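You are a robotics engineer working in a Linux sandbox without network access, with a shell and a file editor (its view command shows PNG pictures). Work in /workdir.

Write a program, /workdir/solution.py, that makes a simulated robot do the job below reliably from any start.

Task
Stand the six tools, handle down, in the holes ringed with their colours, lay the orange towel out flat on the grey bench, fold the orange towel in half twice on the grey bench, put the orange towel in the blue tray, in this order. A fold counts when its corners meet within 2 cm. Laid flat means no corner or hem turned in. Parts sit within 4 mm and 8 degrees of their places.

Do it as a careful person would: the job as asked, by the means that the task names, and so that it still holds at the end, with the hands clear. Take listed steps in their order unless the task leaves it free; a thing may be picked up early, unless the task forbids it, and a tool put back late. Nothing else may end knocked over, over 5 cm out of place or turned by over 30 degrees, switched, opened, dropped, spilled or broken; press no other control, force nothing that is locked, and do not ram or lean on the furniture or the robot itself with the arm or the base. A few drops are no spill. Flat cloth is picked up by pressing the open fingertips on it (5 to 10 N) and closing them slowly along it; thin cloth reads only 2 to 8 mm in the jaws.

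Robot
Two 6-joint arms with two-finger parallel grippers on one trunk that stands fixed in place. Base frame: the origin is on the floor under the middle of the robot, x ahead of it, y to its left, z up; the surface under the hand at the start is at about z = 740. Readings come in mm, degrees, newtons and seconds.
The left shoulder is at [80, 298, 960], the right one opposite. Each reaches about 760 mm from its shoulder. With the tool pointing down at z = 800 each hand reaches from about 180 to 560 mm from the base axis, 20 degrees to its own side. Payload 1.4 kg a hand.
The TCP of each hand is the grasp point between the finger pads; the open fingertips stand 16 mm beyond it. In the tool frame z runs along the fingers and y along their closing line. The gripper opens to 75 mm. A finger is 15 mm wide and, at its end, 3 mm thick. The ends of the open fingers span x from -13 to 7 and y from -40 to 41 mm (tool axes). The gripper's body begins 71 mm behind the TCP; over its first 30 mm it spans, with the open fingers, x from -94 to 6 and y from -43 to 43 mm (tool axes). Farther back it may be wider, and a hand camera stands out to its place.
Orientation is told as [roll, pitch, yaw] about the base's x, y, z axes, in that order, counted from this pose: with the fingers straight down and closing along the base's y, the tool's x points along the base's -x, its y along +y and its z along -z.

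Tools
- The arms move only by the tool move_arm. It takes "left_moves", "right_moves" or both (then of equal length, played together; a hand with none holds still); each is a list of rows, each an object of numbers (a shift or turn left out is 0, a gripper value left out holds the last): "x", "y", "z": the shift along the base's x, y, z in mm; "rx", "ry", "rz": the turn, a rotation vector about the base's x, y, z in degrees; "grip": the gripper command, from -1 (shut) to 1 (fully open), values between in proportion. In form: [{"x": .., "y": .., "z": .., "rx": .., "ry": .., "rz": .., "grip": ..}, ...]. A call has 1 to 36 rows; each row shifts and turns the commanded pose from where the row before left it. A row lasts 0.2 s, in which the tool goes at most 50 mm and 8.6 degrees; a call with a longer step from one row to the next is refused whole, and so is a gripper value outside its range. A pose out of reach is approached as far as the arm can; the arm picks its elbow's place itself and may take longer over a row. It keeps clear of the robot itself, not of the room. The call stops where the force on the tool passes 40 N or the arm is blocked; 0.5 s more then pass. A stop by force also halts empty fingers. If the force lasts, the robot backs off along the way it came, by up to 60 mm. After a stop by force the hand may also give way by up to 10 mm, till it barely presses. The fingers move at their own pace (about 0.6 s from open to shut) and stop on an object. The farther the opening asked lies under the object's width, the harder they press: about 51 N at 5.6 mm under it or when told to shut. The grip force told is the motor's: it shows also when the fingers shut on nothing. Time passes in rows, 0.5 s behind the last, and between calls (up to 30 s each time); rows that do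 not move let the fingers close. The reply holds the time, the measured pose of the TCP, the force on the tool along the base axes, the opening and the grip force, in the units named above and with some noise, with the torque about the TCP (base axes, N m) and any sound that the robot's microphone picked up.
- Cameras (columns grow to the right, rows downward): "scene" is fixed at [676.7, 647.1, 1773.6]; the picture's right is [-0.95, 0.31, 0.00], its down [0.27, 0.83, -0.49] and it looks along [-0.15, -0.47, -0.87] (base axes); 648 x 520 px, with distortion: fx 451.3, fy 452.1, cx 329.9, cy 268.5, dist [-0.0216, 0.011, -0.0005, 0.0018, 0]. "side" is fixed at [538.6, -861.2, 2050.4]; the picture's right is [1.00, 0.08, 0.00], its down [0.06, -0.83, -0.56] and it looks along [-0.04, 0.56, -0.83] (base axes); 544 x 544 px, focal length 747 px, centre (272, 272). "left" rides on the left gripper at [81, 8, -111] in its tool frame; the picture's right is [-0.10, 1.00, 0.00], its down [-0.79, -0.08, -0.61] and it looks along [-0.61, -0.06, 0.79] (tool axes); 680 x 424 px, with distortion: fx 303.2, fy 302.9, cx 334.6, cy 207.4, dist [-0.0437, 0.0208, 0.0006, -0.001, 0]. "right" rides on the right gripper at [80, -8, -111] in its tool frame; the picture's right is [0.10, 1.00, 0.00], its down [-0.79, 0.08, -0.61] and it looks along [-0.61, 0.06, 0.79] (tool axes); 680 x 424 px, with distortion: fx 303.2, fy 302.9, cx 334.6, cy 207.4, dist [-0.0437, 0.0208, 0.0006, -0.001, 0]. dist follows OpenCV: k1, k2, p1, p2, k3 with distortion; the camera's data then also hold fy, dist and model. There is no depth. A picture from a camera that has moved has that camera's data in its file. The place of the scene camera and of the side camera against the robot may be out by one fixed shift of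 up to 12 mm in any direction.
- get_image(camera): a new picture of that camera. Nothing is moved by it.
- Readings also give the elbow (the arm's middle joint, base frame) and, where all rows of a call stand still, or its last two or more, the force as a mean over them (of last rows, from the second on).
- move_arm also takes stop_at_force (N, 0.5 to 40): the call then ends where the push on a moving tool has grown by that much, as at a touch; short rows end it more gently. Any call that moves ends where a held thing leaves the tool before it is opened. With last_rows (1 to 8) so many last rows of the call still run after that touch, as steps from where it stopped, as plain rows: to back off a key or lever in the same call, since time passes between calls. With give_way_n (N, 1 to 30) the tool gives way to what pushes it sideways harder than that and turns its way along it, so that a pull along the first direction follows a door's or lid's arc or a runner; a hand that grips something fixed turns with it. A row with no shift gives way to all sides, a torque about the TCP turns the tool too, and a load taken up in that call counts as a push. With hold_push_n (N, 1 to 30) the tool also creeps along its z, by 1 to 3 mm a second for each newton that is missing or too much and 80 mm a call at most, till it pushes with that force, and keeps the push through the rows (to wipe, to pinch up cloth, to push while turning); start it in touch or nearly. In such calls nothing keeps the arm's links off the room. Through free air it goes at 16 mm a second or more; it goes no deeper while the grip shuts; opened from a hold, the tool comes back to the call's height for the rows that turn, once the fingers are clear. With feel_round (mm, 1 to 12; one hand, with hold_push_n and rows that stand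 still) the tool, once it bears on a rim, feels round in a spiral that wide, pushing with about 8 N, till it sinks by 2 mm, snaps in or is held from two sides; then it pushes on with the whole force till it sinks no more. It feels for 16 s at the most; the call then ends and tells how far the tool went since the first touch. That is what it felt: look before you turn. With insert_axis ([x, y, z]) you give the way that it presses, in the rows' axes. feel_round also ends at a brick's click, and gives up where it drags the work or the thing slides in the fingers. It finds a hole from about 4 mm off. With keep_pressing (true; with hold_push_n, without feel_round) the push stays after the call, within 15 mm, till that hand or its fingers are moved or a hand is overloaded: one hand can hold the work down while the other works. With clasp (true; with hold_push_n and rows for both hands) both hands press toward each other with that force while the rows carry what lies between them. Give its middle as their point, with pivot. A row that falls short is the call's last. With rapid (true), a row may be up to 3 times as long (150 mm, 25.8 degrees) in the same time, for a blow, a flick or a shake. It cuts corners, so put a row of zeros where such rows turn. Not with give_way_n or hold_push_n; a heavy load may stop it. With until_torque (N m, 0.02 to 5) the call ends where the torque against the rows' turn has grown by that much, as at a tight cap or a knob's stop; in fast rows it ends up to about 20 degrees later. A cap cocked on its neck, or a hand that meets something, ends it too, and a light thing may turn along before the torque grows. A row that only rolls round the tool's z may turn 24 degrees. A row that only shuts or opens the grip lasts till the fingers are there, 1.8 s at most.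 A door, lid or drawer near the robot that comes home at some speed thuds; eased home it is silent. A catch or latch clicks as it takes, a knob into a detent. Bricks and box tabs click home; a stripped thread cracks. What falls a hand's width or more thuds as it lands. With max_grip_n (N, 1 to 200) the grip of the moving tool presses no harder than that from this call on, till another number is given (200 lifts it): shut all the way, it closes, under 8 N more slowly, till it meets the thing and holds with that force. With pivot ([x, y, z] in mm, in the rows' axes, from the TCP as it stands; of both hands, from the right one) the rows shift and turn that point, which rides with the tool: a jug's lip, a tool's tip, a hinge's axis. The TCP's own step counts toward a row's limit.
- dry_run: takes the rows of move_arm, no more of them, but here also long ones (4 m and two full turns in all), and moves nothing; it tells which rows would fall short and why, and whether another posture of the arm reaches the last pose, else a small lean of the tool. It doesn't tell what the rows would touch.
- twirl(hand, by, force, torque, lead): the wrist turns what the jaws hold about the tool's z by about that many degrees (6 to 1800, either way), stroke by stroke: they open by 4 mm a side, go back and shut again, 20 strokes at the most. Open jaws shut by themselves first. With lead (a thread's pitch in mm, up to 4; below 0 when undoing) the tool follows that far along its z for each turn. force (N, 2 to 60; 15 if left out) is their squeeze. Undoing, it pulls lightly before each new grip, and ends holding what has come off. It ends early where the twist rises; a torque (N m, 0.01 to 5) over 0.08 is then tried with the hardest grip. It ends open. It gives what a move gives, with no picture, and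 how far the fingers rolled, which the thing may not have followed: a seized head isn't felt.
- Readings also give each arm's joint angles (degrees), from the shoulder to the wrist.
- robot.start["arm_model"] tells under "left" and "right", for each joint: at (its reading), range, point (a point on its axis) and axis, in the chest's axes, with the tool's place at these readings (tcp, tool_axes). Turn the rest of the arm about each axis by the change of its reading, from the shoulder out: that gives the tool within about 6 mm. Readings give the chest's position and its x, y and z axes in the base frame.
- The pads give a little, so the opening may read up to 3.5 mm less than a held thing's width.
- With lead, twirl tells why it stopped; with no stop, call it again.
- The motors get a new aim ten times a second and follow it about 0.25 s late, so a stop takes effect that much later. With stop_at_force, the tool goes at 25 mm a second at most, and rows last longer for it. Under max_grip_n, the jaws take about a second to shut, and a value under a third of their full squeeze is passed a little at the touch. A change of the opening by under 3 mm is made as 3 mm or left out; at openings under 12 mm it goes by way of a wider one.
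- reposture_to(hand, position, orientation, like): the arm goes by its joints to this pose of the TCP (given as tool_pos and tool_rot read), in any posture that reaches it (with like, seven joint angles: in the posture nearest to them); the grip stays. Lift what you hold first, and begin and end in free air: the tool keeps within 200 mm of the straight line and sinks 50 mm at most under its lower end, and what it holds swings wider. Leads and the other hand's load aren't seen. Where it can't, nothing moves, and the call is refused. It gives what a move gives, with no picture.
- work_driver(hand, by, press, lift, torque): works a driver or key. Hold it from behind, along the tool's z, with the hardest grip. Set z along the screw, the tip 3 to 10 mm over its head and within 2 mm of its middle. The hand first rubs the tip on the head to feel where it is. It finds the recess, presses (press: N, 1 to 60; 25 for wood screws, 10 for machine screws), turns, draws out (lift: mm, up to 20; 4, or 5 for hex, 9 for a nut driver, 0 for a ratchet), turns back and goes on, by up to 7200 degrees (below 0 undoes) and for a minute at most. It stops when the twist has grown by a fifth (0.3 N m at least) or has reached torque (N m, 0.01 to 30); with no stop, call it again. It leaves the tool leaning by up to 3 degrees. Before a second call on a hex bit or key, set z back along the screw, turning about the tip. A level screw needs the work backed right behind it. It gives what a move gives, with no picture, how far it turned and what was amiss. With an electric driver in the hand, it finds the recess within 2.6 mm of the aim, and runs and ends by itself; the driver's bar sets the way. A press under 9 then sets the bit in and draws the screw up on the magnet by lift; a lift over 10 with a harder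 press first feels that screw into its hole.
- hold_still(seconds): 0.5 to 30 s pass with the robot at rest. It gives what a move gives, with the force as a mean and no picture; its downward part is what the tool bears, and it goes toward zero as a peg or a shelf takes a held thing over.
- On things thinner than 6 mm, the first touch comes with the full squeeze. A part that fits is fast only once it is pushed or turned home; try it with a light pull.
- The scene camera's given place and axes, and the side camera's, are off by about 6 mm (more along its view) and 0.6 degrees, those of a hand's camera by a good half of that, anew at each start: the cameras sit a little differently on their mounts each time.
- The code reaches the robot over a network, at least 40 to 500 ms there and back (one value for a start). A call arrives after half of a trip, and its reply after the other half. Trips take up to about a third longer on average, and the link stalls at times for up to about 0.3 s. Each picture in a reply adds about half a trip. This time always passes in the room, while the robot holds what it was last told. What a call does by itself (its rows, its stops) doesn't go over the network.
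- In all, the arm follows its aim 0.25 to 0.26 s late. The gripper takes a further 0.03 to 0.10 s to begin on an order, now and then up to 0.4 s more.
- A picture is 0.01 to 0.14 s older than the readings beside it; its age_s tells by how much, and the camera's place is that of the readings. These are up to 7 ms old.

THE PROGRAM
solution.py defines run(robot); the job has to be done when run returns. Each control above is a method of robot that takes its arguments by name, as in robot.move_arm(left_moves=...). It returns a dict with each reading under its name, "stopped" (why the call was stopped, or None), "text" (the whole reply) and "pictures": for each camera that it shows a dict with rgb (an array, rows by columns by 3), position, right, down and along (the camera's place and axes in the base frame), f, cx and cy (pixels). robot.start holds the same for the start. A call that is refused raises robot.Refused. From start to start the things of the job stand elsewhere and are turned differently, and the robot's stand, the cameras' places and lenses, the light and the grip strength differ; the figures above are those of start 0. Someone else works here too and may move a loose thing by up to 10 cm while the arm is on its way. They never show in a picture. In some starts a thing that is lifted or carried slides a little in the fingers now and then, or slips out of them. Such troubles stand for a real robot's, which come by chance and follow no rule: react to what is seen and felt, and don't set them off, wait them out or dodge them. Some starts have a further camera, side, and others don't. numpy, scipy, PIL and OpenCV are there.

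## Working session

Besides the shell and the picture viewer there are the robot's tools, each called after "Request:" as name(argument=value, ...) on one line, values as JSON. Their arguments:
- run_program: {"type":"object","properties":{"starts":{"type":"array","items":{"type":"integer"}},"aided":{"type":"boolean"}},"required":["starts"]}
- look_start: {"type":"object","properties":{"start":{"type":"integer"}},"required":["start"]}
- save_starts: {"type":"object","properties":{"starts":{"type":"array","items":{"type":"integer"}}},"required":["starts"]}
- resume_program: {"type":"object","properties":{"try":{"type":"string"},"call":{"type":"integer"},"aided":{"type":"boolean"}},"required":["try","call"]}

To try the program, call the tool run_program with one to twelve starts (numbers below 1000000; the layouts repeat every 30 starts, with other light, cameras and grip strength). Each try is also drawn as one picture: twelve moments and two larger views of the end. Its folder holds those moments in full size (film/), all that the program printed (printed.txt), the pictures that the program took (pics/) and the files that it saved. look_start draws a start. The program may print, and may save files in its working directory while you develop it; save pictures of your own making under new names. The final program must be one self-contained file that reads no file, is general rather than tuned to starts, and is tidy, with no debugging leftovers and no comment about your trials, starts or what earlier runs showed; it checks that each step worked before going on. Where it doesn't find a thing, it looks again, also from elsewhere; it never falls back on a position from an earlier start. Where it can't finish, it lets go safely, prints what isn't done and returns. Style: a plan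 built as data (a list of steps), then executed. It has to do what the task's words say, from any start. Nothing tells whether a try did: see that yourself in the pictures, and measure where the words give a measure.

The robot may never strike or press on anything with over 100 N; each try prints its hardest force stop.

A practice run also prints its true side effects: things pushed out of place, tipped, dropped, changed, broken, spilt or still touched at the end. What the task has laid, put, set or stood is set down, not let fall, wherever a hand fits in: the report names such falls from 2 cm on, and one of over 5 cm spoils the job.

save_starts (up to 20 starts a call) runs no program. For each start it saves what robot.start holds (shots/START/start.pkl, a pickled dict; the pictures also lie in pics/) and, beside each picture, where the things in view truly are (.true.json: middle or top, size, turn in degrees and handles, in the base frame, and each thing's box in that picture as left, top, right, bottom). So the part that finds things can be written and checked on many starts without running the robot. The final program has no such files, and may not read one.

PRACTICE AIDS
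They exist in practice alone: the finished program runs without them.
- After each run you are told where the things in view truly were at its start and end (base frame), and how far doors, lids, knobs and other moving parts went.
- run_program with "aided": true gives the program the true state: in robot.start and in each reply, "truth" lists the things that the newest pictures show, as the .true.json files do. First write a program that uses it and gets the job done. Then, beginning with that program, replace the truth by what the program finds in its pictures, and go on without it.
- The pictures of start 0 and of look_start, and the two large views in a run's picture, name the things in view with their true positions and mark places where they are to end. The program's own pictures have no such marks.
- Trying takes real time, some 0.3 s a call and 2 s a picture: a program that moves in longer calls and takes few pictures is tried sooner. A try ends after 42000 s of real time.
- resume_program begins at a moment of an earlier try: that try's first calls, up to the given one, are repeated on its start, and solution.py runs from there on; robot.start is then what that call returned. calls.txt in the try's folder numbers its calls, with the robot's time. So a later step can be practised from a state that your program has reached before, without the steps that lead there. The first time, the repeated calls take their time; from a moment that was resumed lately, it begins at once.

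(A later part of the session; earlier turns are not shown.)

```bash
cd /workdir/dev; cat src/76_fold.py src/90_plan.py
```

```text
# ---------------------------------------------------------------- folding the towel
# A state of the towel: its height at the near, right, far and left side, the bounds of its length (along x) and width,
# how far a corner may be missing, the area that creases may cover, and the corners at which folded corners have to meet.

State = namedtuple('State', 'heights least most lack creases meeting')
SPREAD = State((LAYER,) * 4, (345, 270), (430, 315), 20, np.inf, ())
FLAT = State((LAYER,) * 4, (398, 285), (430, 312), 14, 400, ())
HALVED = State((16, 12, 12, 12), (188, 275), (225, 328), 24, np.inf, (2, 3))
TURNED = State((12, 12, 12, 16), (275, 188), (328, 225), 24, np.inf, (1, 2))
QUARTERED = State((24, 22, 22, 26), (132, 178), (172, 230), 34, np.inf, (2,))
CORNERS_MEET = 20.0

HEM_INSET = 21.0
HOVER = 60.0  # the height from which a hand looks at its corner
# A fold: the state before it; how far the hands lean and roll for the pinch, how deep and hard they take the hem and how far they go along with it;
# how high they draw the hem, the length that is laid over, how far they roll to lay it down and how far they may part;
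# and where each hand ends, ahead and to the left of the place on the far hem that matches its grip.
Fold = namedtuple('Fold', 'state lean opening depth force follow lift radius roll stretch ends release')
# The first fold lays its upper layer a little to the left, which the thickness of the second takes back.
FIRST_FOLD = Fold(FLAT, 8.0, 54.0, 42.0, 4.0, 0.0, 250.0, 168.0, 0.0, 25.0, {'left': (-38, 15, 0), 'right': (-45, 10, 0)}, ((12, 6), (52, 8), (58, 80)))
SECOND_FOLD = Fold(TURNED, 21.0, 62.0, 53.0, 8.0, 28.0, 116.0, 111.0, 15.0, 8.0, {'left': (-44, -3, 0), 'right': (-47, -5, 0)}, ((22, 0), (26, 14), (62, 14), (66, 80)))
OWN_CORNERS = {'left': (0, 3), 'right': (1, 2)}  # the near and the far one


def corner_gap(view, corner, outward, floor, top):
    """How far the corner of the uppermost layer lies back from the corner of the whole stack; layers end where the shading steps."""
    plan = Plan(corner[:2] - 110, corner[:2] + 110, 1.0)
    shading = cv2.GaussianBlur(plan.lay(view, np.log(view.rgb[..., 0].astype(np.float32) + 10), top), (0, 0), 1.0)
    even, ends = length(np.dstack(np.gradient(shading))) < 0.02, []
    for z, mask in ((top, even), ((floor + top) / 2, True)):
        mask = mask & (plan.lay(view, view.towel.astype(np.float32), z) > 0.5) & (length(plan.xy - corner[:2]) < 110)
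        cells = plan.xy[largest_patch(cv2.morphologyEx(mask.astype(np.uint8), cv2.MORPH_OPEN, disc(4)) > 0)]
        if len(cells) < 1000:
            return np.inf
        out = cells @ along(outward)[:2]
        ends.append(cells[out > out.max() - 2].mean(0))
    step_width = 4.0
    return length(np.maximum(abs((ends[1] - ends[0]) @ rz(outward - 45)[:2, :2]) - step_width, 0))


def lies_as(state, scene, views):
    """Whether the towel lies as a full, smooth rectangle of this state's size; notes its corners."""
    footprint = towel_footprint(views, BENCH + np.mean(state.heights) / 2)
    box = footprint.box()
    if box is None:
        return False
    scene.towel, seen, share = fit_towel(views, box, state.heights, 0.08)
    sizes = sizes_of(scene.towel).reshape(2, 2)[:, ::-1]
    lack, creased = footprint.lack_at(scene.towel), footprint.creased_within(scene.towel, 0)
    LOG('  slab', scene.towel.astype(int).tolist(), sizes.ravel().round(), share, 'lack', lack, 'creased', creased, CORNERS())
    return (sizes > state.least).all() and (sizes < state.most).all() and share > 0.68 and lack.max() < state.lack and creased < state.creases


def lies_folded(state, scene, views):
    """Whether the towel lies in this state, with its corners meeting."""
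    if not lies_as(state, scene, views):
        return False
    seen_by = {view.name: view for view in views}
    gaps = [corner_gap(seen_by['left' if k in OWN_CORNERS['left'] else 'right'], scene.towel[k], frame_yaw(scene.towel) + 135 + 90 * k, BENCH, BENCH + state.heights[2])
            for k in state.meeting]
    LOG('  GAPS', np.array(gaps), STACK())
    return max(gaps) < CORNERS_MEET


def sight_corner(view, state, corners, k):
    """The towel's corners, refitted to the rims close by one of them."""
    uv = rim_of(view, view.towel, view.tray)
    close = length(view.on_level(uv, BENCH + LAYER)[:, :2] - corners[k]) < 80
    fitted, seen, share = fit_slab([(view, uv[close])], corners, state.heights, 1.0)
    LOG('  corner', view.name, k, fitted[k], fitted[k] - corners[k], seen, share)
    return fitted if max(seen[k], seen[k - 1]) > 20 else corners


def sight_towel(scene, arm, state, k):
    """One of the towel's corners and the heading of its sides, as the hand above that corner sees them."""
    view = look(scene, arm.name)
    DUMP('hover', [view])
    corners, seen, share = fit_towel([view], scene.towel, state.heights, 0.15)
    LOG('  sight', arm.name, (corners - scene.towel).round().tolist(), seen, share)
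    if share < 0.55 or min(seen[k], seen[k - 1]) < 30 or length(corners - scene.towel).min() > 22:
        raise Failure('the towel has moved')
    return at_height(sight_corner(view, state, corners, k)[k], BENCH), frame_yaw(corners)


def check_grips(scene, grips, opening):
    for arm, pose in grips.items():
        if arm.slack(pose) < 0 or scene.room(arm, pose, opening) < 3:
            raise Failure('the %s hand cannot get at the towel' % arm.name)


def hem_axes(fold, arm, ahead, roll=0.0):
    return turn(roll * along(ahead + 90)) @ hand_axes(ahead - 90 * arm.side, fold.lean)


def take_hem(scene, fold):
    """Pinches the near hem by its corners; returns the heading across it, and how far from its side of the towel each hand has it."""
    arms, ahead = scene.rig.arms.values(), heading(scene.towel[1] - scene.towel[0]) + 90

    def grips_at(corners):
        grips = {arm: tips_at(corner + rz(ahead) @ [fold.depth - fold.opening / 2, -arm.side * HEM_INSET, 0], hem_axes(fold, arm, ahead, -3)) for arm, corner in corners.items()}
        check_grips(scene, grips, fold.opening)
        return grips

    grips = grips_at({arm: at_height(scene.towel[OWN_CORNERS[arm.name][0]], BENCH) for arm in arms})
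    travel(scene, {arm: raised(grip, HOVER) for arm, grip in grips.items()}, dict.fromkeys(arms, fold.opening), rest=4)
    corners = {arm: sight_towel(scene, arm, fold.state, OWN_CORNERS[arm.name][0])[0] for arm in arms}
    if fold.state is FLAT: ORDER()
    pinch(scene.rig, {arm: (pose, shifted(pose, fold.follow * along(ahead))) for arm, pose in grips_at(corners).items()}, fold.opening, fold.force)
    check_holding(arms)
    LOG('  held', *[x for arm in arms for x in ((tips_of(arm.pose) - corners[arm]) @ rz(ahead), arm.width)], STACK())
    return ahead, {arm: (tips_of(arm.pose) - corners[arm]) @ along(ahead + 90) for arm in arms}


def sight_hem(scene, fold, arm, middle, ahead):
    """The last strip of what lies on the bench ahead of the hands, as this hand sees it; None if its hem does not lie clean."""
    view = look(scene, arm.name)
    DUMP('apex', [view])
    footprint, width = towel_footprint([view]), sizes_of(scene.towel)[2]
    forth, across = ((footprint.cells - middle[:2]) @ rz(ahead)[:2, :2]).T
    if (abs(across) < width / 2).sum() < 500:
        return None
    strip = rectangle(middle + (np.percentile(forth[abs(across) < width / 2], 99) - 45) * along(ahead), ahead, (45, width / 2))
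    corners, seen, share = fit_towel([view], strip, fold.state.heights, 0.12)
    lack = footprint.lack_at(corners[2:])
    LOG('  apex', arm.name, arm.width, corners[2:].round().tolist(), (corners - strip)[2:].round().tolist(), seen, share, 'lack', lack, CORNERS())
    return corners if seen[2] > 60 and lack.max() < 6 + fold.state.lack else None


def fold_over(scene, fold):
    """Lifts the near hem, which draws the far one into reach, and lays it onto that one, each hand by the sight of its own corner."""
    rig, arms = scene.rig, scene.rig.arms.values()
    ahead, insets = take_hem(scene, fold)
    held = {arm: at_height(tips_of(arm.pose), BENCH) for arm in arms}
    middle, gap = sum(held.values()) / 2, length(held[rig.left] - held[rig.right])

    def carry_hem(points, way, speed):
        carry_cloth(scene, {arm: [(point + s * along(ahead) + z * UP, hem_axes(fold, arm, ahead, roll)) for s, z, roll in way] for arm, point in points.items()}, speed, rest=4)

    def ends_for(strips):
        ends = {arm: at_height(strip[OWN_CORNERS[arm.name][1]], BENCH) + rz(ahead) @ fold.ends[arm.name] + insets[arm] * along(ahead + 90) for arm, strip in strips.items()}
        ends[rig.left] -= max(length(ends[rig.left] - ends[rig.right]) - gap - fold.stretch, 0) * along(ahead + 90)
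        return ends

    back = np.clip(scene.workplace[0] + 12 - middle[0], -70, 10)
    carry_hem({arm: point + 3 * arm.side * along(ahead + 90) for arm, point in held.items()}, [(0, 60, 0), (back, fold.lift, 0), (back, fold.radius, 0)], 110)
    strips = [strip for arm in arms for strip in [sight_hem(scene, fold, arm, middle, ahead)] if strip is not None]
    if not strips:
        raise Failure('the far hem does not lie clean')
    strip, height = np.mean(strips, 0), 10 + fold.state.heights[2]
    ahead, strips = heading(strip[3] - strip[2]) - 90, dict.fromkeys(arms, strip)
    ends = ends_for(strips)
    carry_hem(ends, [(-0.84 * fold.radius, 1.02 * fold.radius, 0), (-45, HOVER, fold.roll)], 90)
    for _ in range(4):
        views = [look(scene, arm.name) for arm in arms]
        DUMP('near', views)
        strips = {arm: sight_corner(view, fold.state, strips[arm], OWN_CORNERS[arm.name][1]) for arm, view in zip(arms, views)}
        ends = ends_for(strips)
        LOG('  down', *[x for arm in ends for x in (ends[arm][:2], (tips_of(arm.pose) - ends[arm]) @ rz(ahead), arm.width)], 'gap', gap, length(ends[rig.left] - ends[rig.right]), STACK())
        if max(abs((end - tips_of(arm.pose)) @ along(ahead)) for arm, end in ends.items()) < 3.5:
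            break
        carry_hem(ends, [(0, height, fold.roll)], 60)
        rig.settle({arm: tips_at(end + height * UP, arm.pose[1]) for arm, end in ends.items()}, 2.0, 16 * UP, (1, 1, 0.3), tries=3)
    let_go(scene, dict.fromkeys(arms, [s * along(ahead) + z * UP for s, z in fold.release]), 50)
    rig.grip(arms, [50] * 2)
    DUMP('released', [look(scene, arm.name) for arm in arms]); LOG('  RELEASED', ahead, STACK())
    top = 2 * fold.state.heights[2]
    spread(rig, {arm: tips_at(end + VAR.get('from', -8) * along(ahead) + top * UP, hem_axes(fold, arm, ahead)) for arm, end in ends.items()}, along(ahead), VAR.get('press', 2))
    DUMP('spread', [look(scene, arm.name) for arm in arms]); LOG('  SPREAD', ahead, STACK())
    if fold.state is TURNED:
        arm = rig.right; corner = at_height(strips[arm][2], BENCH)
        carry(scene, {arm: [(corner + rz(ahead) @ [-4, 45, 52], hand_axes(ahead + 90, 42))], rig.left: [(tips_of(rig.left.pose) + [0, 40, 30], rig.left.pose[1])]}, rest=4)
        DUMP('oblique', [look(scene, 'right')]); LOG('  OBLIQUE', STACK())


def lies_halved(scene, views):
    return lies_as(TURNED, scene, views) or lies_folded(HALVED, scene, views)


def turning_left(scene):
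    """The turn and the shift that bring the halved towel lengthwise onto the workplace."""
    corners, sizes = scene.towel, sizes_of(scene.towel)
    angle = wrap(-frame_yaw(corners) + 90 * (sizes[0] > sizes[1]) + 45, 180) - 45
    return angle, scene.workplace + [TOWEL_WIDTH / 2 + 12, 0] - corners.mean(0)


def lies_turned(scene, views):
    if not lies_as(TURNED, scene, views):
        return False
    angle, shift = turning_left(scene)
    return abs(angle) < 10 and -30 < shift[0] < 20 and abs(shift[1]) < 30


def turn_towel(scene):
    """Slides the halved towel round by two fingertips until it lies lengthwise."""
    angle, shift = turning_left(scene)
    middle, radius = at_height(scene.towel.mean(0), BENCH + 2 * LAYER), 120.0
    start, angle = 33 - angle, 1.05 * angle
    LOG('  TURN', angle, shift, start, STACK())
    slide(scene, {arm: [(middle + s * at_height(shift, 0) + arm.side * (radius + s * abs(angle) / 30) * along(start + s * angle), hand_axes(start + s * angle - 85))
                        for s in np.linspace(0, 1, 2 + int(abs(angle) / 18))] for arm in scene.rig.arms.values()})


# ---------------------------------------------------------------- putting the towel in the tray
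# The folded towel is carried by the corner at which its own four corners lie, so that these cannot part.

Hold = namedtuple('Hold', 'across opening depth follow side run')
HANG_HEIGHT = 272.0
HOLD = Hold(90.0, 64.0, 56.0, 27.0, 30.0, 20.0)
# The way by which it is laid down: the distance from where the hand ends, the height, and the hand's roll.
LANDING = (190, HANG_HEIGHT, 12), (180, 200, 12), (120, 150, 12), (50, 80, 15), (10, 35, 20), (0, 14, 20)


def packet_axes(inward, roll):
    """The right hand's axes across the folded towel's corner, rolled so that the outer finger stands lower."""
    return turn(-roll * along(inward + 90)) @ hand_axes(inward - 90, 6)


def take_packet(scene):
    """Pinches the folded towel by its open corner, with the outer finger on the bench, and lifts it until it hangs."""
    rig, arm = scene.rig, scene.rig.right

    def grip_at(corner, yaw):
        inward = yaw + HOLD.across
        point = corner + rz(inward) @ [HOLD.depth - HOLD.opening / 2, HOLD.side, 0]
        grip = tips_at(point + HOLD.opening / 2 * np.sin(np.radians(14)) * UP, packet_axes(inward, 14)), tips_at(point + HOLD.follow * along(inward), packet_axes(inward, 30))
        check_grips(scene, {arm: raised(grip[0], 4)}, HOLD.opening)
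        return grip

    travel(scene, {arm: raised(grip_at(at_height(scene.towel[2], BENCH), frame_yaw(scene.towel))[0], 80), rig.left: rest_pose(rig.left)}, {arm: HOLD.opening}, rest=4)
    corner, yaw = sight_towel(scene, arm, QUARTERED, 2)
    pinch(rig, {arm: grip_at(corner, yaw)}, HOLD.opening, 9.0)
    check_holding([arm])
    tips, inward = tips_of(arm.pose), yaw + HOLD.across
    LOG('  HELD', arm.width, (tips - corner) @ rz(inward), ((STACK() - tips) @ rz(inward)).round().tolist())
    carry_cloth(scene, {arm: [(tips + s * along(inward + HOLD.run) + z * UP, packet_axes(inward, 12)) for s, z in ((10, 60), (60, 150), (110, HANG_HEIGHT))]}, speed=100, rest=2)
    LOG('  HUNG', arm.width, ((STACK() - tips_of(arm.pose)) @ rz(inward)).round().tolist())


def lay_packet(scene, frame, way, rest):
    """Takes the hanging towel along a part of the way by which it comes to lie lengthwise about the origin of a frame."""
    grip = np.array([-100, -77, TRAY_FLOOR]) + rz(HOLD.across - 90) @ [HOLD.depth - HOLD.opening / 2 + HOLD.follow - 6, HOLD.side, 0]
    arm, end, inward = scene.rig.right, frame[0] + frame[1] @ grip, heading(frame[1][:, 0]) + HOLD.across - 90
    carry_cloth(scene, {arm: [(end + s * along(inward + HOLD.run) + z * UP, packet_axes(inward, roll)) for s, z, roll in way]}, speed=100, rest=rest)
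    LOG('  IN', arm.width, (tips_of(arm.pose) - end) @ rz(inward), ((STACK() - end) @ rz(inward)).round().tolist())
    return inward


def put_in_tray(scene):
    """Lays the folded towel into the tray, which is looked at anew while the towel hangs over it."""
    rig = scene.rig
    take_packet(scene)
    lay_packet(scene, scene.tray.pose, LANDING[:1], 4)
    views = [look(scene, name) for name in ['right', *rig.fixed]]
    DUMP('lifted', views)
    fit_tray(scene, views)
    scene.tray_touched = True
    inward = lay_packet(scene, scene.tray.pose, LANDING, 2)
    let_go(scene, {rig.right: [s * along(inward) + z * UP for s, z in ((-10, 10), (-50, 22), (-56, 90))]}, 50)


def lies_in_tray(scene, views):
    """Whether the towel lies within the tray's walls and has kept its shape, as seen from above."""
    find_tray(scene, views[1:3])
    look_at(scene.rig, scene.rig.right, scene.tray.pose[0], 400)
    views = [look(scene, 'right')]
    DUMP('intray', views)
    fit_tray(scene, views)
    footprint = towel_footprint(views, BENCH + 22)
    box = footprint.box()
    if box is None:
        return False
    beyond, sizes = np.percentile(outside_sides(scene.tray.corners, footprint.cells).max(1), 99.5), np.sort(sizes_of(box)[:2])
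    LOG('  in tray', footprint.area, sizes, footprint.area / sizes.prod(), beyond, scene.tray.to_local(at_height(box.mean(0), BENCH)), frame_yaw(box) - scene.tray.yaw, scene.tray.pose[0], scene.tray.yaw, CORNERS())
    LOG('  TRAY GAP', corner_gap(views[0], box[1], frame_yaw(box) - 135, BENCH + TRAY_FLOOR, BENCH + 32), frame_yaw(box), STACK())
    return beyond < 2 and (sizes > QUARTERED.least).all() and (sizes < np.add(QUARTERED.most, 12)).all() and footprint.area > 0.78 * sizes.prod()


# ---------------------------------------------------------------- the plan
# A step's check, if it has one, tells from fresh views of the bench whether its result holds.

Step = namedtuple('Step', 'name action check tries')


def build_plan(scene):
    """The tools from the middle of the board outward, then the towel."""
    colours = sorted(COLOURS, key=lambda colour: abs(NOTCH_X[scene.board.notches[colour]] + 12))
    return [Step('stand the %s tool in its hole' % colour, partial(stand_tool, colour=colour), None, 1) for colour in colours] + [
        Step('lay the towel flat', lay_flat, lies_flat, 12),
        Step('fold the towel in half', partial(fold_over, fold=FIRST_FOLD), lies_halved, 12),
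        Step('turn the towel lengthwise', turn_towel, lies_turned, 24),
        Step('fold the towel in half again', partial(fold_over, fold=SECOND_FOLD), partial(lies_folded, QUARTERED), 9),
        Step('put the towel in the tray', put_in_tray, lies_in_tray, 5),
        Step('put the tray back', return_tray, None, 2),
        Step('see that all tools stand', check_tools, None, 2)]


def attempt(name, action, *arguments):
    """The result of an action, True if it has none, or False if it fails."""
    try:
        result = action(*arguments)
    except TROUBLES as trouble:
        print('Could not %s: %s.' % (name, trouble))
        LOG('TROUBLE', trouble, CORNERS(), '' if isinstance(trouble, Failure) else traceback.format_exc())
        return False
    return True if result is None else result


def inspect(scene):
    """Frees both hands and returns fresh views of the bench."""
    arms = list(scene.rig.arms.values())
    put_down(scene, arms)
    views = overview(scene, arms)
    DUMP('after', views)
    fit_tray(scene, views[1:3])
    return views


def execute(scene, plan):
    """Works through the plan, going back as far as a failed step has undone earlier ones; returns the steps left undone."""
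    used, k, missed = dict.fromkeys(plan, 0), 0, 0
    while k < len(plan) and used[plan[k]] < plan[k].tries:
        step = plan[k]
        used[step] += 1
        LOG('STEP', step.name)
        worked = attempt(step.name, step.action, scene)
        if not step.check:
            k += worked
            CHECKPOINT(step.name, scene)
            continue
        views = attempt('look at the bench', inspect, scene)
        if not views:
            withdraw(scene.rig)
            views = attempt('look at the bench', inspect, scene)
        if not views:
            break
        if worked and attempt('check the towel', step.check, scene, views):
            LOG('DONE', step.name, REPORT(), STACK())
            CHECKPOINT(step.name, scene)
            k, missed = k + 1, 0
        else:
            LOG('NOT DONE', step.name, REPORT(), STACK())
            CHECKPOINT('not ' + step.name, scene)
            if _STATE['t'] > VAR.get('until', 1e9): return plan[k:]
            missed += 1
            while plan[k - 1].check and not (missed < 4 and attempt('check the towel', plan[k - 1].check, scene, views)):
                k -= 1
    return plan[k:]


def run(robot):
    robot = Spy(robot); VAR.update(MAIN_VAR)
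    scene = Scene(robot)
    if attempt('find the tools', survey, scene):
        CHECKPOINT('surveyed', scene)
        undone = [step.name for step in execute(scene, build_plan(scene))]
        if undone and scene.tray:
            attempt('put the tray back', return_tray, scene)
    else:
        undone = ['the whole job']
    attempt('take the hands clear', withdraw, scene.rig)
    LOG('LEFT', undone, REPORT())
    print('Not done: %s.' % '; '.join(undone) if undone else 'All done.')
```

```bash
cd /workdir/dev; cat devlib.py; cat t13.py; cat ed.py; diff src_083/76_fold.py src/76_fold.py
```

```text
# ======== development helpers (not part of the final program)
import copy, os, pickle, time, traceback
np.set_printoptions(precision=1, suppress=True, linewidth=220)
_STATE = dict(t=0.0, calls=0, truth={}, n=0)
def LOG(*a):
    with open('log.txt', 'a') as f:
        print('%6.1f #%d' % (_STATE['t'], _STATE['calls']), *[round(float(x), 2) if isinstance(x, (float, np.floating)) else x for x in a], file=f)
def SAVE(name, image):
    _STATE['n'] += 1
    cv2.imwrite('d%03d_%s.png' % (_STATE['n'], name), np.ascontiguousarray(image[..., ::-1]) if image.ndim == 3 else image)
def DUMP(name, thing):
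    _STATE['n'] += 1
    pickle.dump(thing, open('d%03d_%s.pkl' % (_STATE['n'], name), 'wb'))
def TRUTH(name):
    return _STATE['truth'].get(name)
def ALIAS():
    import sys, types
    m = types.ModuleType('<run_path>'); m.__dict__.update(globals()); sys.modules['<run_path>'] = m
def _slim(self):
    d = dict(self.__dict__); d.pop('lab', None); d['free'] = d['free'].astype(np.uint8); return d
def _fat(self, d):
    self.__dict__.update(d); self.free = self.free.astype(np.float32); self.lab = cv2.cvtColor(self.rgb.astype(np.float32) / 255, cv2.COLOR_RGB2Lab)
View.__getstate__, View.__setstate__ = _slim, _fat
class Spy:
    def __init__(self, robot):
        ALIAS()
        self._r = robot; self.start = robot.start; self.Refused = robot.Refused
        self._see(robot.start)
    def _see(self, r):
        _STATE['t'] = r.get('t', _STATE['t'])
        for o in r.get('truth', []):
            if 'top' in o: _STATE.setdefault('places', {})[o['name']] = o
            if 'centre' in o: _STATE['truth'][o['name']] = o
        odd = {k: v for k, v in r.items() if not any(s in k for s in ('tool_', 'ft_force', 'torque', 'gripper_', 'joint angles', 'elbow', 'chest', 'truth', 'pictures', 'text', 'arm_model', 'joints allow', 'mean force', 'taken', 'stops so far', 'stopped in')) and k != 't' and v}
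        if odd: LOG('  REPLY', odd)
    def __getattr__(self, name):
        def call(**k):
            r = getattr(self._r, name)(**k)
            _STATE['calls'] += 1
            self._see(r)
            return r
        return call
def CHECKPOINT(tag, scene, *things):
    robot, scene.rig.robot = scene.rig.robot, None
    pickle.dump((scene, things), open('cp_%d.pkl' % _STATE['calls'], 'wb'))
    scene.rig.robot = robot
    LOG('checkpoint', tag)
def RESTORE(robot, path):
    scene, things = pickle.load(open(path, 'rb'))
    scene.rig.robot = robot
    if getattr(scene, 'tray', None) is None:
        scene.tray = None
    _STATE['calls'] = int(path.split('_')[-1][:-4])
    return (scene, *things)
def TOWEL():
    o = TRUTH('orange towel')
    return np.array(o['own_corners'])
def SNAP(rig, tag, names=None):
    views = [rig.look(n) for n in (names or rig.fixed)]
    DUMP(tag, views)
    o = TRUTH('orange towel') or {}
    LOG('SNAP', _STATE['n'], tag, np.array(o.get('own_corners', [])).astype(int).tolist(), o.get('lies_open'), o.get('top_z'), {k: v for k, v in o.items() if k not in ('name', 'centre', 'corners', 'own_corners', 'lies_open', 'top_z', 'box')})
    return views
def TRUE_TRAY(scene):
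    o = TRUTH('blue tray') or _STATE['places']['blue tray']
    scene.tray = Tray(level_pose(o.get('centre', o.get('top')), wrap(o['yaw'] + 90, 180)))
def P(*a): return np.array(a, float)
def two(rig, a, b, Ra, Rb):
    return {rig.left: (np.array(a, float), Ra), rig.right: (np.array(b, float), Rb)}
def go(rig, *steps, **k):
    LOG('   slack', [[round(a.slack(p)) for a, p in poses.items()] for poses in steps])
    rig.move({a: [poses[a] for poses in steps] for a in steps[0]}, **k)
def VARIANT(base, variants):
    "the variant for this try, by the number of its folder"
    import glob
    n = max(int(os.path.basename(d)[:3]) for d in glob.glob('/workdir/runs/[0-9]*'))
    LOG('VARIANT', n, os.getcwd(), variants[(n - base) % len(variants)])
    return variants[(n - base) % len(variants)]
def CORNERS():
    o = TRUTH('orange towel') or {}
    return '| %s %s' % (str(np.array(o.get('own_corners', [])).astype(int).tolist()).replace(' ', ''), o.get('lies_open'))
VAR = {}
def REPORT():
    o = TRUTH('orange towel'); t = TRUTH('blue tray')
    if not o: return ''
    c = np.array(o['own_corners']); d = cdist(c[:, :2], c[:, :2]); order = c[:, 2].argsort()
    return 'open %s top %s pairs %s by height %s tray %s' % (o.get('lies_open'), o.get('top_z'), d[np.triu_indices(4, 1)].round(), (c[order] - c[order[0]] * [1, 1, 0]).astype(int).tolist(), t and (t['centre'], t['yaw']))
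def AUTORESTORE(robot):
    import glob, re
    best = (1e9, None)
    for log in glob.glob('/workdir/runs/*/log.txt'):
        for t, n in re.findall(r'([\d.]+) #(\d+) checkpoint', open(log).read()):
            path = os.path.dirname(log) + '/cp_%s.pkl' % n
            if abs(float(t) - robot.start['t']) < 1.5 and os.path.exists(path):
                s, _ = pickle.load(open(path, 'rb'))
                d = sum(length(forward(a.side, a.q)[0] - robot.start[a.name + '_tool_pos']) for a in s.rig.arms.values()) + abs(float(t) - robot.start['t'])
                best = min(best, (d, path))
    out = RESTORE(robot, best[1])
    LOG('restored', best)
    for a in out[0].rig.arms.values():
        a.read(robot.start)
    return out
def ORDER():
    "truth indices: A1 (lower, left), A2 (upper, left), B1 (lower, right), B2 (upper, right) of the halved towel"
    if not TRUTH('orange towel'): return
    c = TOWEL(); o = c[:, 0].argsort(); held, free = o[:2], o[2:]
    held = held[np.argsort(-c[held, 1])]; free = free[np.argsort(-c[free, 1])]
    VAR['order'] = [free[0], held[0], free[1], held[1]]
class _Rows(np.ndarray):
    def __str__(self): return '| ' + str(np.asarray(self).round(1).tolist()).replace(' ', '')
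def STACK():
    return (TOWEL()[VAR['order']] if 'order' in VAR else np.zeros((4, 3))).view(_Rows)
HOLDS = {'V1': Hold(135, 75, 60, 32, 6, 0), 'V2': Hold(90, 64, 56, 27, 30, 20), 'V3': Hold(90, 57, 48, 24, 30, 20)}
def carries(scene):
    global HOLD
    r = VAR['rng']; names = list(r.permutation(list(HOLDS)))
    for name in names[:2]:
        HOLD = HOLDS[name]; LOG('CARRY', name, frame_yaw(scene.towel), STACK())
        take_packet(scene)
        inward = lay_packet(scene, raised(level_pose(scene.workplace + [160, -25], 90), -TRAY_FLOOR), LANDING, 2)
        let_go(scene, {scene.rig.right: [s * along(inward) + z * UP for s, z in ((-10, 10), (-50, 22), (-56, 90))]}, 50)
        ok = lies_as(QUARTERED, scene, inspect(scene))
        LOG('CARRIED', ok, frame_yaw(scene.towel), STACK())
        if not ok: raise Failure('packet spoilt')
    HOLD = HOLDS[names[2]]; LOG('CARRY', names[2], frame_yaw(scene.towel), STACK())
    put_in_tray(scene)
def varied(action):
    def act(scene):
        VAR['press'] = float(VAR['rng'].choice([1.5, 4.0])); LOG('FOLDVAR', VAR['press'])
        return action(scene)
    return act
def run(robot):
    global CORNERS_MEET
    robot = Spy(robot)
    scene = Scene(robot); rig = scene.rig
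    survey(scene)
    scene.stand.filled = set(COLOURS); scene.board.lying = {}
    withdraw(rig)
    CHECKPOINT('surveyed', scene)
    r = np.random.default_rng(int(abs(robot.start['left_tool_pos'][0] * 10 + robot.start['right_tool_pos'][1] * 1000)))
    VAR.update(until=850, rng=r); CORNERS_MEET = 70
    plan = build_plan(scene)[6:-2]
    plan[1] = plan[1]._replace(action=varied(plan[1].action))
    plan[3] = plan[3]._replace(action=varied(plan[3].action))
    plan[4] = plan[4]._replace(action=carries)
    while _STATE['t'] < 720:
        left = execute(scene, [Step('', lambda s: None, None, 1)] + plan)
        LOG('LEFT', [s.name for s in left])
    attempt('put the tray back', return_tray, scene)
    withdraw(rig)
def sub(f,a,b,n=1):
    f='/workdir/dev/src/'+f if '/' not in f else f
    s=open(f).read(); assert a in s,(f,a); open(f,'w').write(s.replace(a,b) if n==0 else s.replace(a,b,n))
def cut(f,a,b,new):
    "replace from the start of a up to (not including) b; b=None: to the end"
    f='/workdir/dev/src/'+f if '/' not in f else f
    s=open(f).read(); i=s.index(a); j=len(s) if b is None else s.index(b,i+1); open(f,'w').write(s[:i]+new+s[j:])
23c23
< SECOND_FOLD = Fold(TURNED, 21.0, 62.0, 53.0, 8.0, 28.0, 116.0, 111.0, 15.0, 8.0, {'left': (-37, -3, 0), 'right': (-38, -5, 0)}, ((22, 0), (26, 14), (62, 14), (66, 80)))
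---
> SECOND_FOLD = Fold(TURNED, 21.0, 62.0, 53.0, 8.0, 28.0, 116.0, 111.0, 15.0, 8.0, {'left': (-44, -3, 0), 'right': (-47, -5, 0)}, ((22, 0), (26, 14), (62, 14), (66, 80)))
68c68
<     """One of the towel's corners, refitted to the rims close by it."""
---
>     """The towel's corners, refitted to the rims close by one of them."""
73c73
<     return at_height(fitted[k] if min(seen[k], seen[k - 1]) > 20 else corners[k], BENCH)
---
>     return fitted if max(seen[k], seen[k - 1]) > 20 else corners
84c84
<     return sight_corner(view, state, corners, k), frame_yaw(corners)
---
>     return at_height(sight_corner(view, state, corners, k)[k], BENCH), frame_yaw(corners)
141,142c141,142
<     def ends_for(corners):
<         ends = {arm: corner + rz(ahead) @ fold.ends[arm.name] + insets[arm] * along(ahead + 90) for arm, corner in corners.items()}
---
>     def ends_for(strips):
>         ends = {arm: at_height(strip[OWN_CORNERS[arm.name][1]], BENCH) + rz(ahead) @ fold.ends[arm.name] + insets[arm] * along(ahead + 90) for arm, strip in strips.items()}
151,160c151,164
<     strip = np.mean(strips, 0)
<     ahead = heading(strip[3] - strip[2]) - 90
<     carry_hem(ends_for({arm: at_height(strip[OWN_CORNERS[arm.name][1]], BENCH) for arm in arms}), [(-0.84 * fold.radius, 1.02 * fold.radius, 0), (-45, HOVER, fold.roll)], 90)
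<     views = [look(scene, arm.name) for arm in arms]
<     DUMP('near', views)
<     ends = ends_for({arm: sight_corner(view, fold.state, strip, OWN_CORNERS[arm.name][1]) for arm, view in zip(arms, views)})
<     carry_hem(ends, [(0, 10 + fold.state.heights[2], fold.roll)], 60)
<     LOG('  before', *[x for arm in ends for x in (tips_of(arm.pose) - ends[arm], arm.width)], STACK())
<     rig.settle({arm: tips_at(end + (10 + fold.state.heights[2]) * UP, arm.pose[1]) for arm, end in ends.items()}, 2.0, 16 * UP, (1, 1, 0.3), tries=3)
<     LOG('  down', *[x for arm in ends for x in (ends[arm][:2], (tips_of(arm.pose) - ends[arm]), arm.width)], 'gap', gap, length(ends[rig.left] - ends[rig.right]), STACK())
---
>     strip, height = np.mean(strips, 0), 10 + fold.state.heights[2]
>     ahead, strips = heading(strip[3] - strip[2]) - 90, dict.fromkeys(arms, strip)
>     ends = ends_for(strips)
>     carry_hem(ends, [(-0.84 * fold.radius, 1.02 * fold.radius, 0), (-45, HOVER, fold.roll)], 90)
>     for _ in range(4):
>         views = [look(scene, arm.name) for arm in arms]
>         DUMP('near', views)
>         strips = {arm: sight_corner(view, fold.state, strips[arm], OWN_CORNERS[arm.name][1]) for arm, view in zip(arms, views)}
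>         ends = ends_for(strips)
>         LOG('  down', *[x for arm in ends for x in (ends[arm][:2], (tips_of(arm.pose) - ends[arm]) @ rz(ahead), arm.width)], 'gap', gap, length(ends[rig.left] - ends[rig.right]), STACK())
>         if max(abs((end - tips_of(arm.pose)) @ along(ahead)) for arm, end in ends.items()) < 3.5:
>             break
>         carry_hem(ends, [(0, height, fold.roll)], 60)
>         rig.settle({arm: tips_at(end + height * UP, arm.pose[1]) for arm, end in ends.items()}, 2.0, 16 * UP, (1, 1, 0.3), tries=3)
161a166,174
>     rig.grip(arms, [50] * 2)
>     DUMP('released', [look(scene, arm.name) for arm in arms]); LOG('  RELEASED', ahead, STACK())
>     top = 2 * fold.state.heights[2]
>     spread(rig, {arm: tips_at(end + VAR.get('from', -8) * along(ahead) + top * UP, hem_axes(fold, arm, ahead)) for arm, end in ends.items()}, along(ahead), VAR.get('press', 2))
>     DUMP('spread', [look(scene, arm.name) for arm in arms]); LOG('  SPREAD', ahead, STACK())
>     if fold.state is TURNED:
>         arm = rig.right; corner = at_height(strips[arm][2], BENCH)
>         carry(scene, {arm: [(corner + rz(ahead) @ [-4, 45, 52], hand_axes(ahead + 90, 42))], rig.left: [(tips_of(rig.left.pose) + [0, 40, 30], rig.left.pose[1])]}, rest=4)
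>         DUMP('oblique', [look(scene, 'right')]); LOG('  OBLIQUE', STACK())
195c208,210
< PACKET_OPENING, PACKET_DEPTH, HANG_HEIGHT = 64.0, 48.0, 272.0
---
> Hold = namedtuple('Hold', 'across opening depth follow side run')
> HANG_HEIGHT = 272.0
> HOLD = Hold(90.0, 64.0, 56.0, 27.0, 30.0, 20.0)
210,213c225,228
<         inward = yaw + 135
<         point = corner + rz(inward) @ [PACKET_DEPTH - PACKET_OPENING / 2, 6, 0]
<         grip = tips_at(point + PACKET_OPENING / 2 * np.sin(np.radians(14)) * UP, packet_axes(inward, 14)), tips_at(point + 27 * along(inward), packet_axes(inward, 30))
<         check_grips(scene, {arm: raised(grip[0], 4)}, PACKET_OPENING)
---
>         inward = yaw + HOLD.across
>         point = corner + rz(inward) @ [HOLD.depth - HOLD.opening / 2, HOLD.side, 0]
>         grip = tips_at(point + HOLD.opening / 2 * np.sin(np.radians(14)) * UP, packet_axes(inward, 14)), tips_at(point + HOLD.follow * along(inward), packet_axes(inward, 30))
>         check_grips(scene, {arm: raised(grip[0], 4)}, HOLD.opening)
216c231
<     travel(scene, {arm: raised(grip_at(at_height(scene.towel[2], BENCH), frame_yaw(scene.towel))[0], 80), rig.left: rest_pose(rig.left)}, {arm: PACKET_OPENING}, rest=4)
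---
>     travel(scene, {arm: raised(grip_at(at_height(scene.towel[2], BENCH), frame_yaw(scene.towel))[0], 80), rig.left: rest_pose(rig.left)}, {arm: HOLD.opening}, rest=4)
218c233
<     pinch(rig, {arm: grip_at(corner, yaw)}, PACKET_OPENING, 9.0)
---
>     pinch(rig, {arm: grip_at(corner, yaw)}, HOLD.opening, 9.0)
220c235
<     tips, inward = tips_of(arm.pose), yaw + 135
---
>     tips, inward = tips_of(arm.pose), yaw + HOLD.across
222c237
<     carry_cloth(scene, {arm: [(tips + s * along(inward) + z * UP, packet_axes(inward, 12)) for s, z in ((10, 60), (60, 150), (110, HANG_HEIGHT))]}, speed=100, rest=2)
---
>     carry_cloth(scene, {arm: [(tips + s * along(inward + HOLD.run) + z * UP, packet_axes(inward, 12)) for s, z in ((10, 60), (60, 150), (110, HANG_HEIGHT))]}, speed=100, rest=2)
228,229c243,245
<     arm, end, inward = scene.rig.right, frame[0] + frame[1] @ [-76, -49, TRAY_FLOOR], heading(frame[1][:, 0]) + 45
<     carry_cloth(scene, {arm: [(end + s * along(inward) + z * UP, packet_axes(inward, roll)) for s, z, roll in way]}, speed=100, rest=rest)
---
>     grip = np.array([-100, -77, TRAY_FLOOR]) + rz(HOLD.across - 90) @ [HOLD.depth - HOLD.opening / 2 + HOLD.follow - 6, HOLD.side, 0]
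>     arm, end, inward = scene.rig.right, frame[0] + frame[1] @ grip, heading(frame[1][:, 0]) + HOLD.across - 90
>     carry_cloth(scene, {arm: [(end + s * along(inward + HOLD.run) + z * UP, packet_axes(inward, roll)) for s, z, roll in way]}, speed=100, rest=rest)
241a258
>     scene.tray_touched = True
259c276
<     LOG('  TRAY GAP', corner_gap(views[0], box[1], frame_yaw(box) - 135, BENCH + TRAY_FLOOR, BENCH + 32), STACK())
---
>     LOG('  TRAY GAP', corner_gap(views[0], box[1], frame_yaw(box) - 135, BENCH + TRAY_FLOOR, BENCH + 32), frame_yaw(box), STACK())
```

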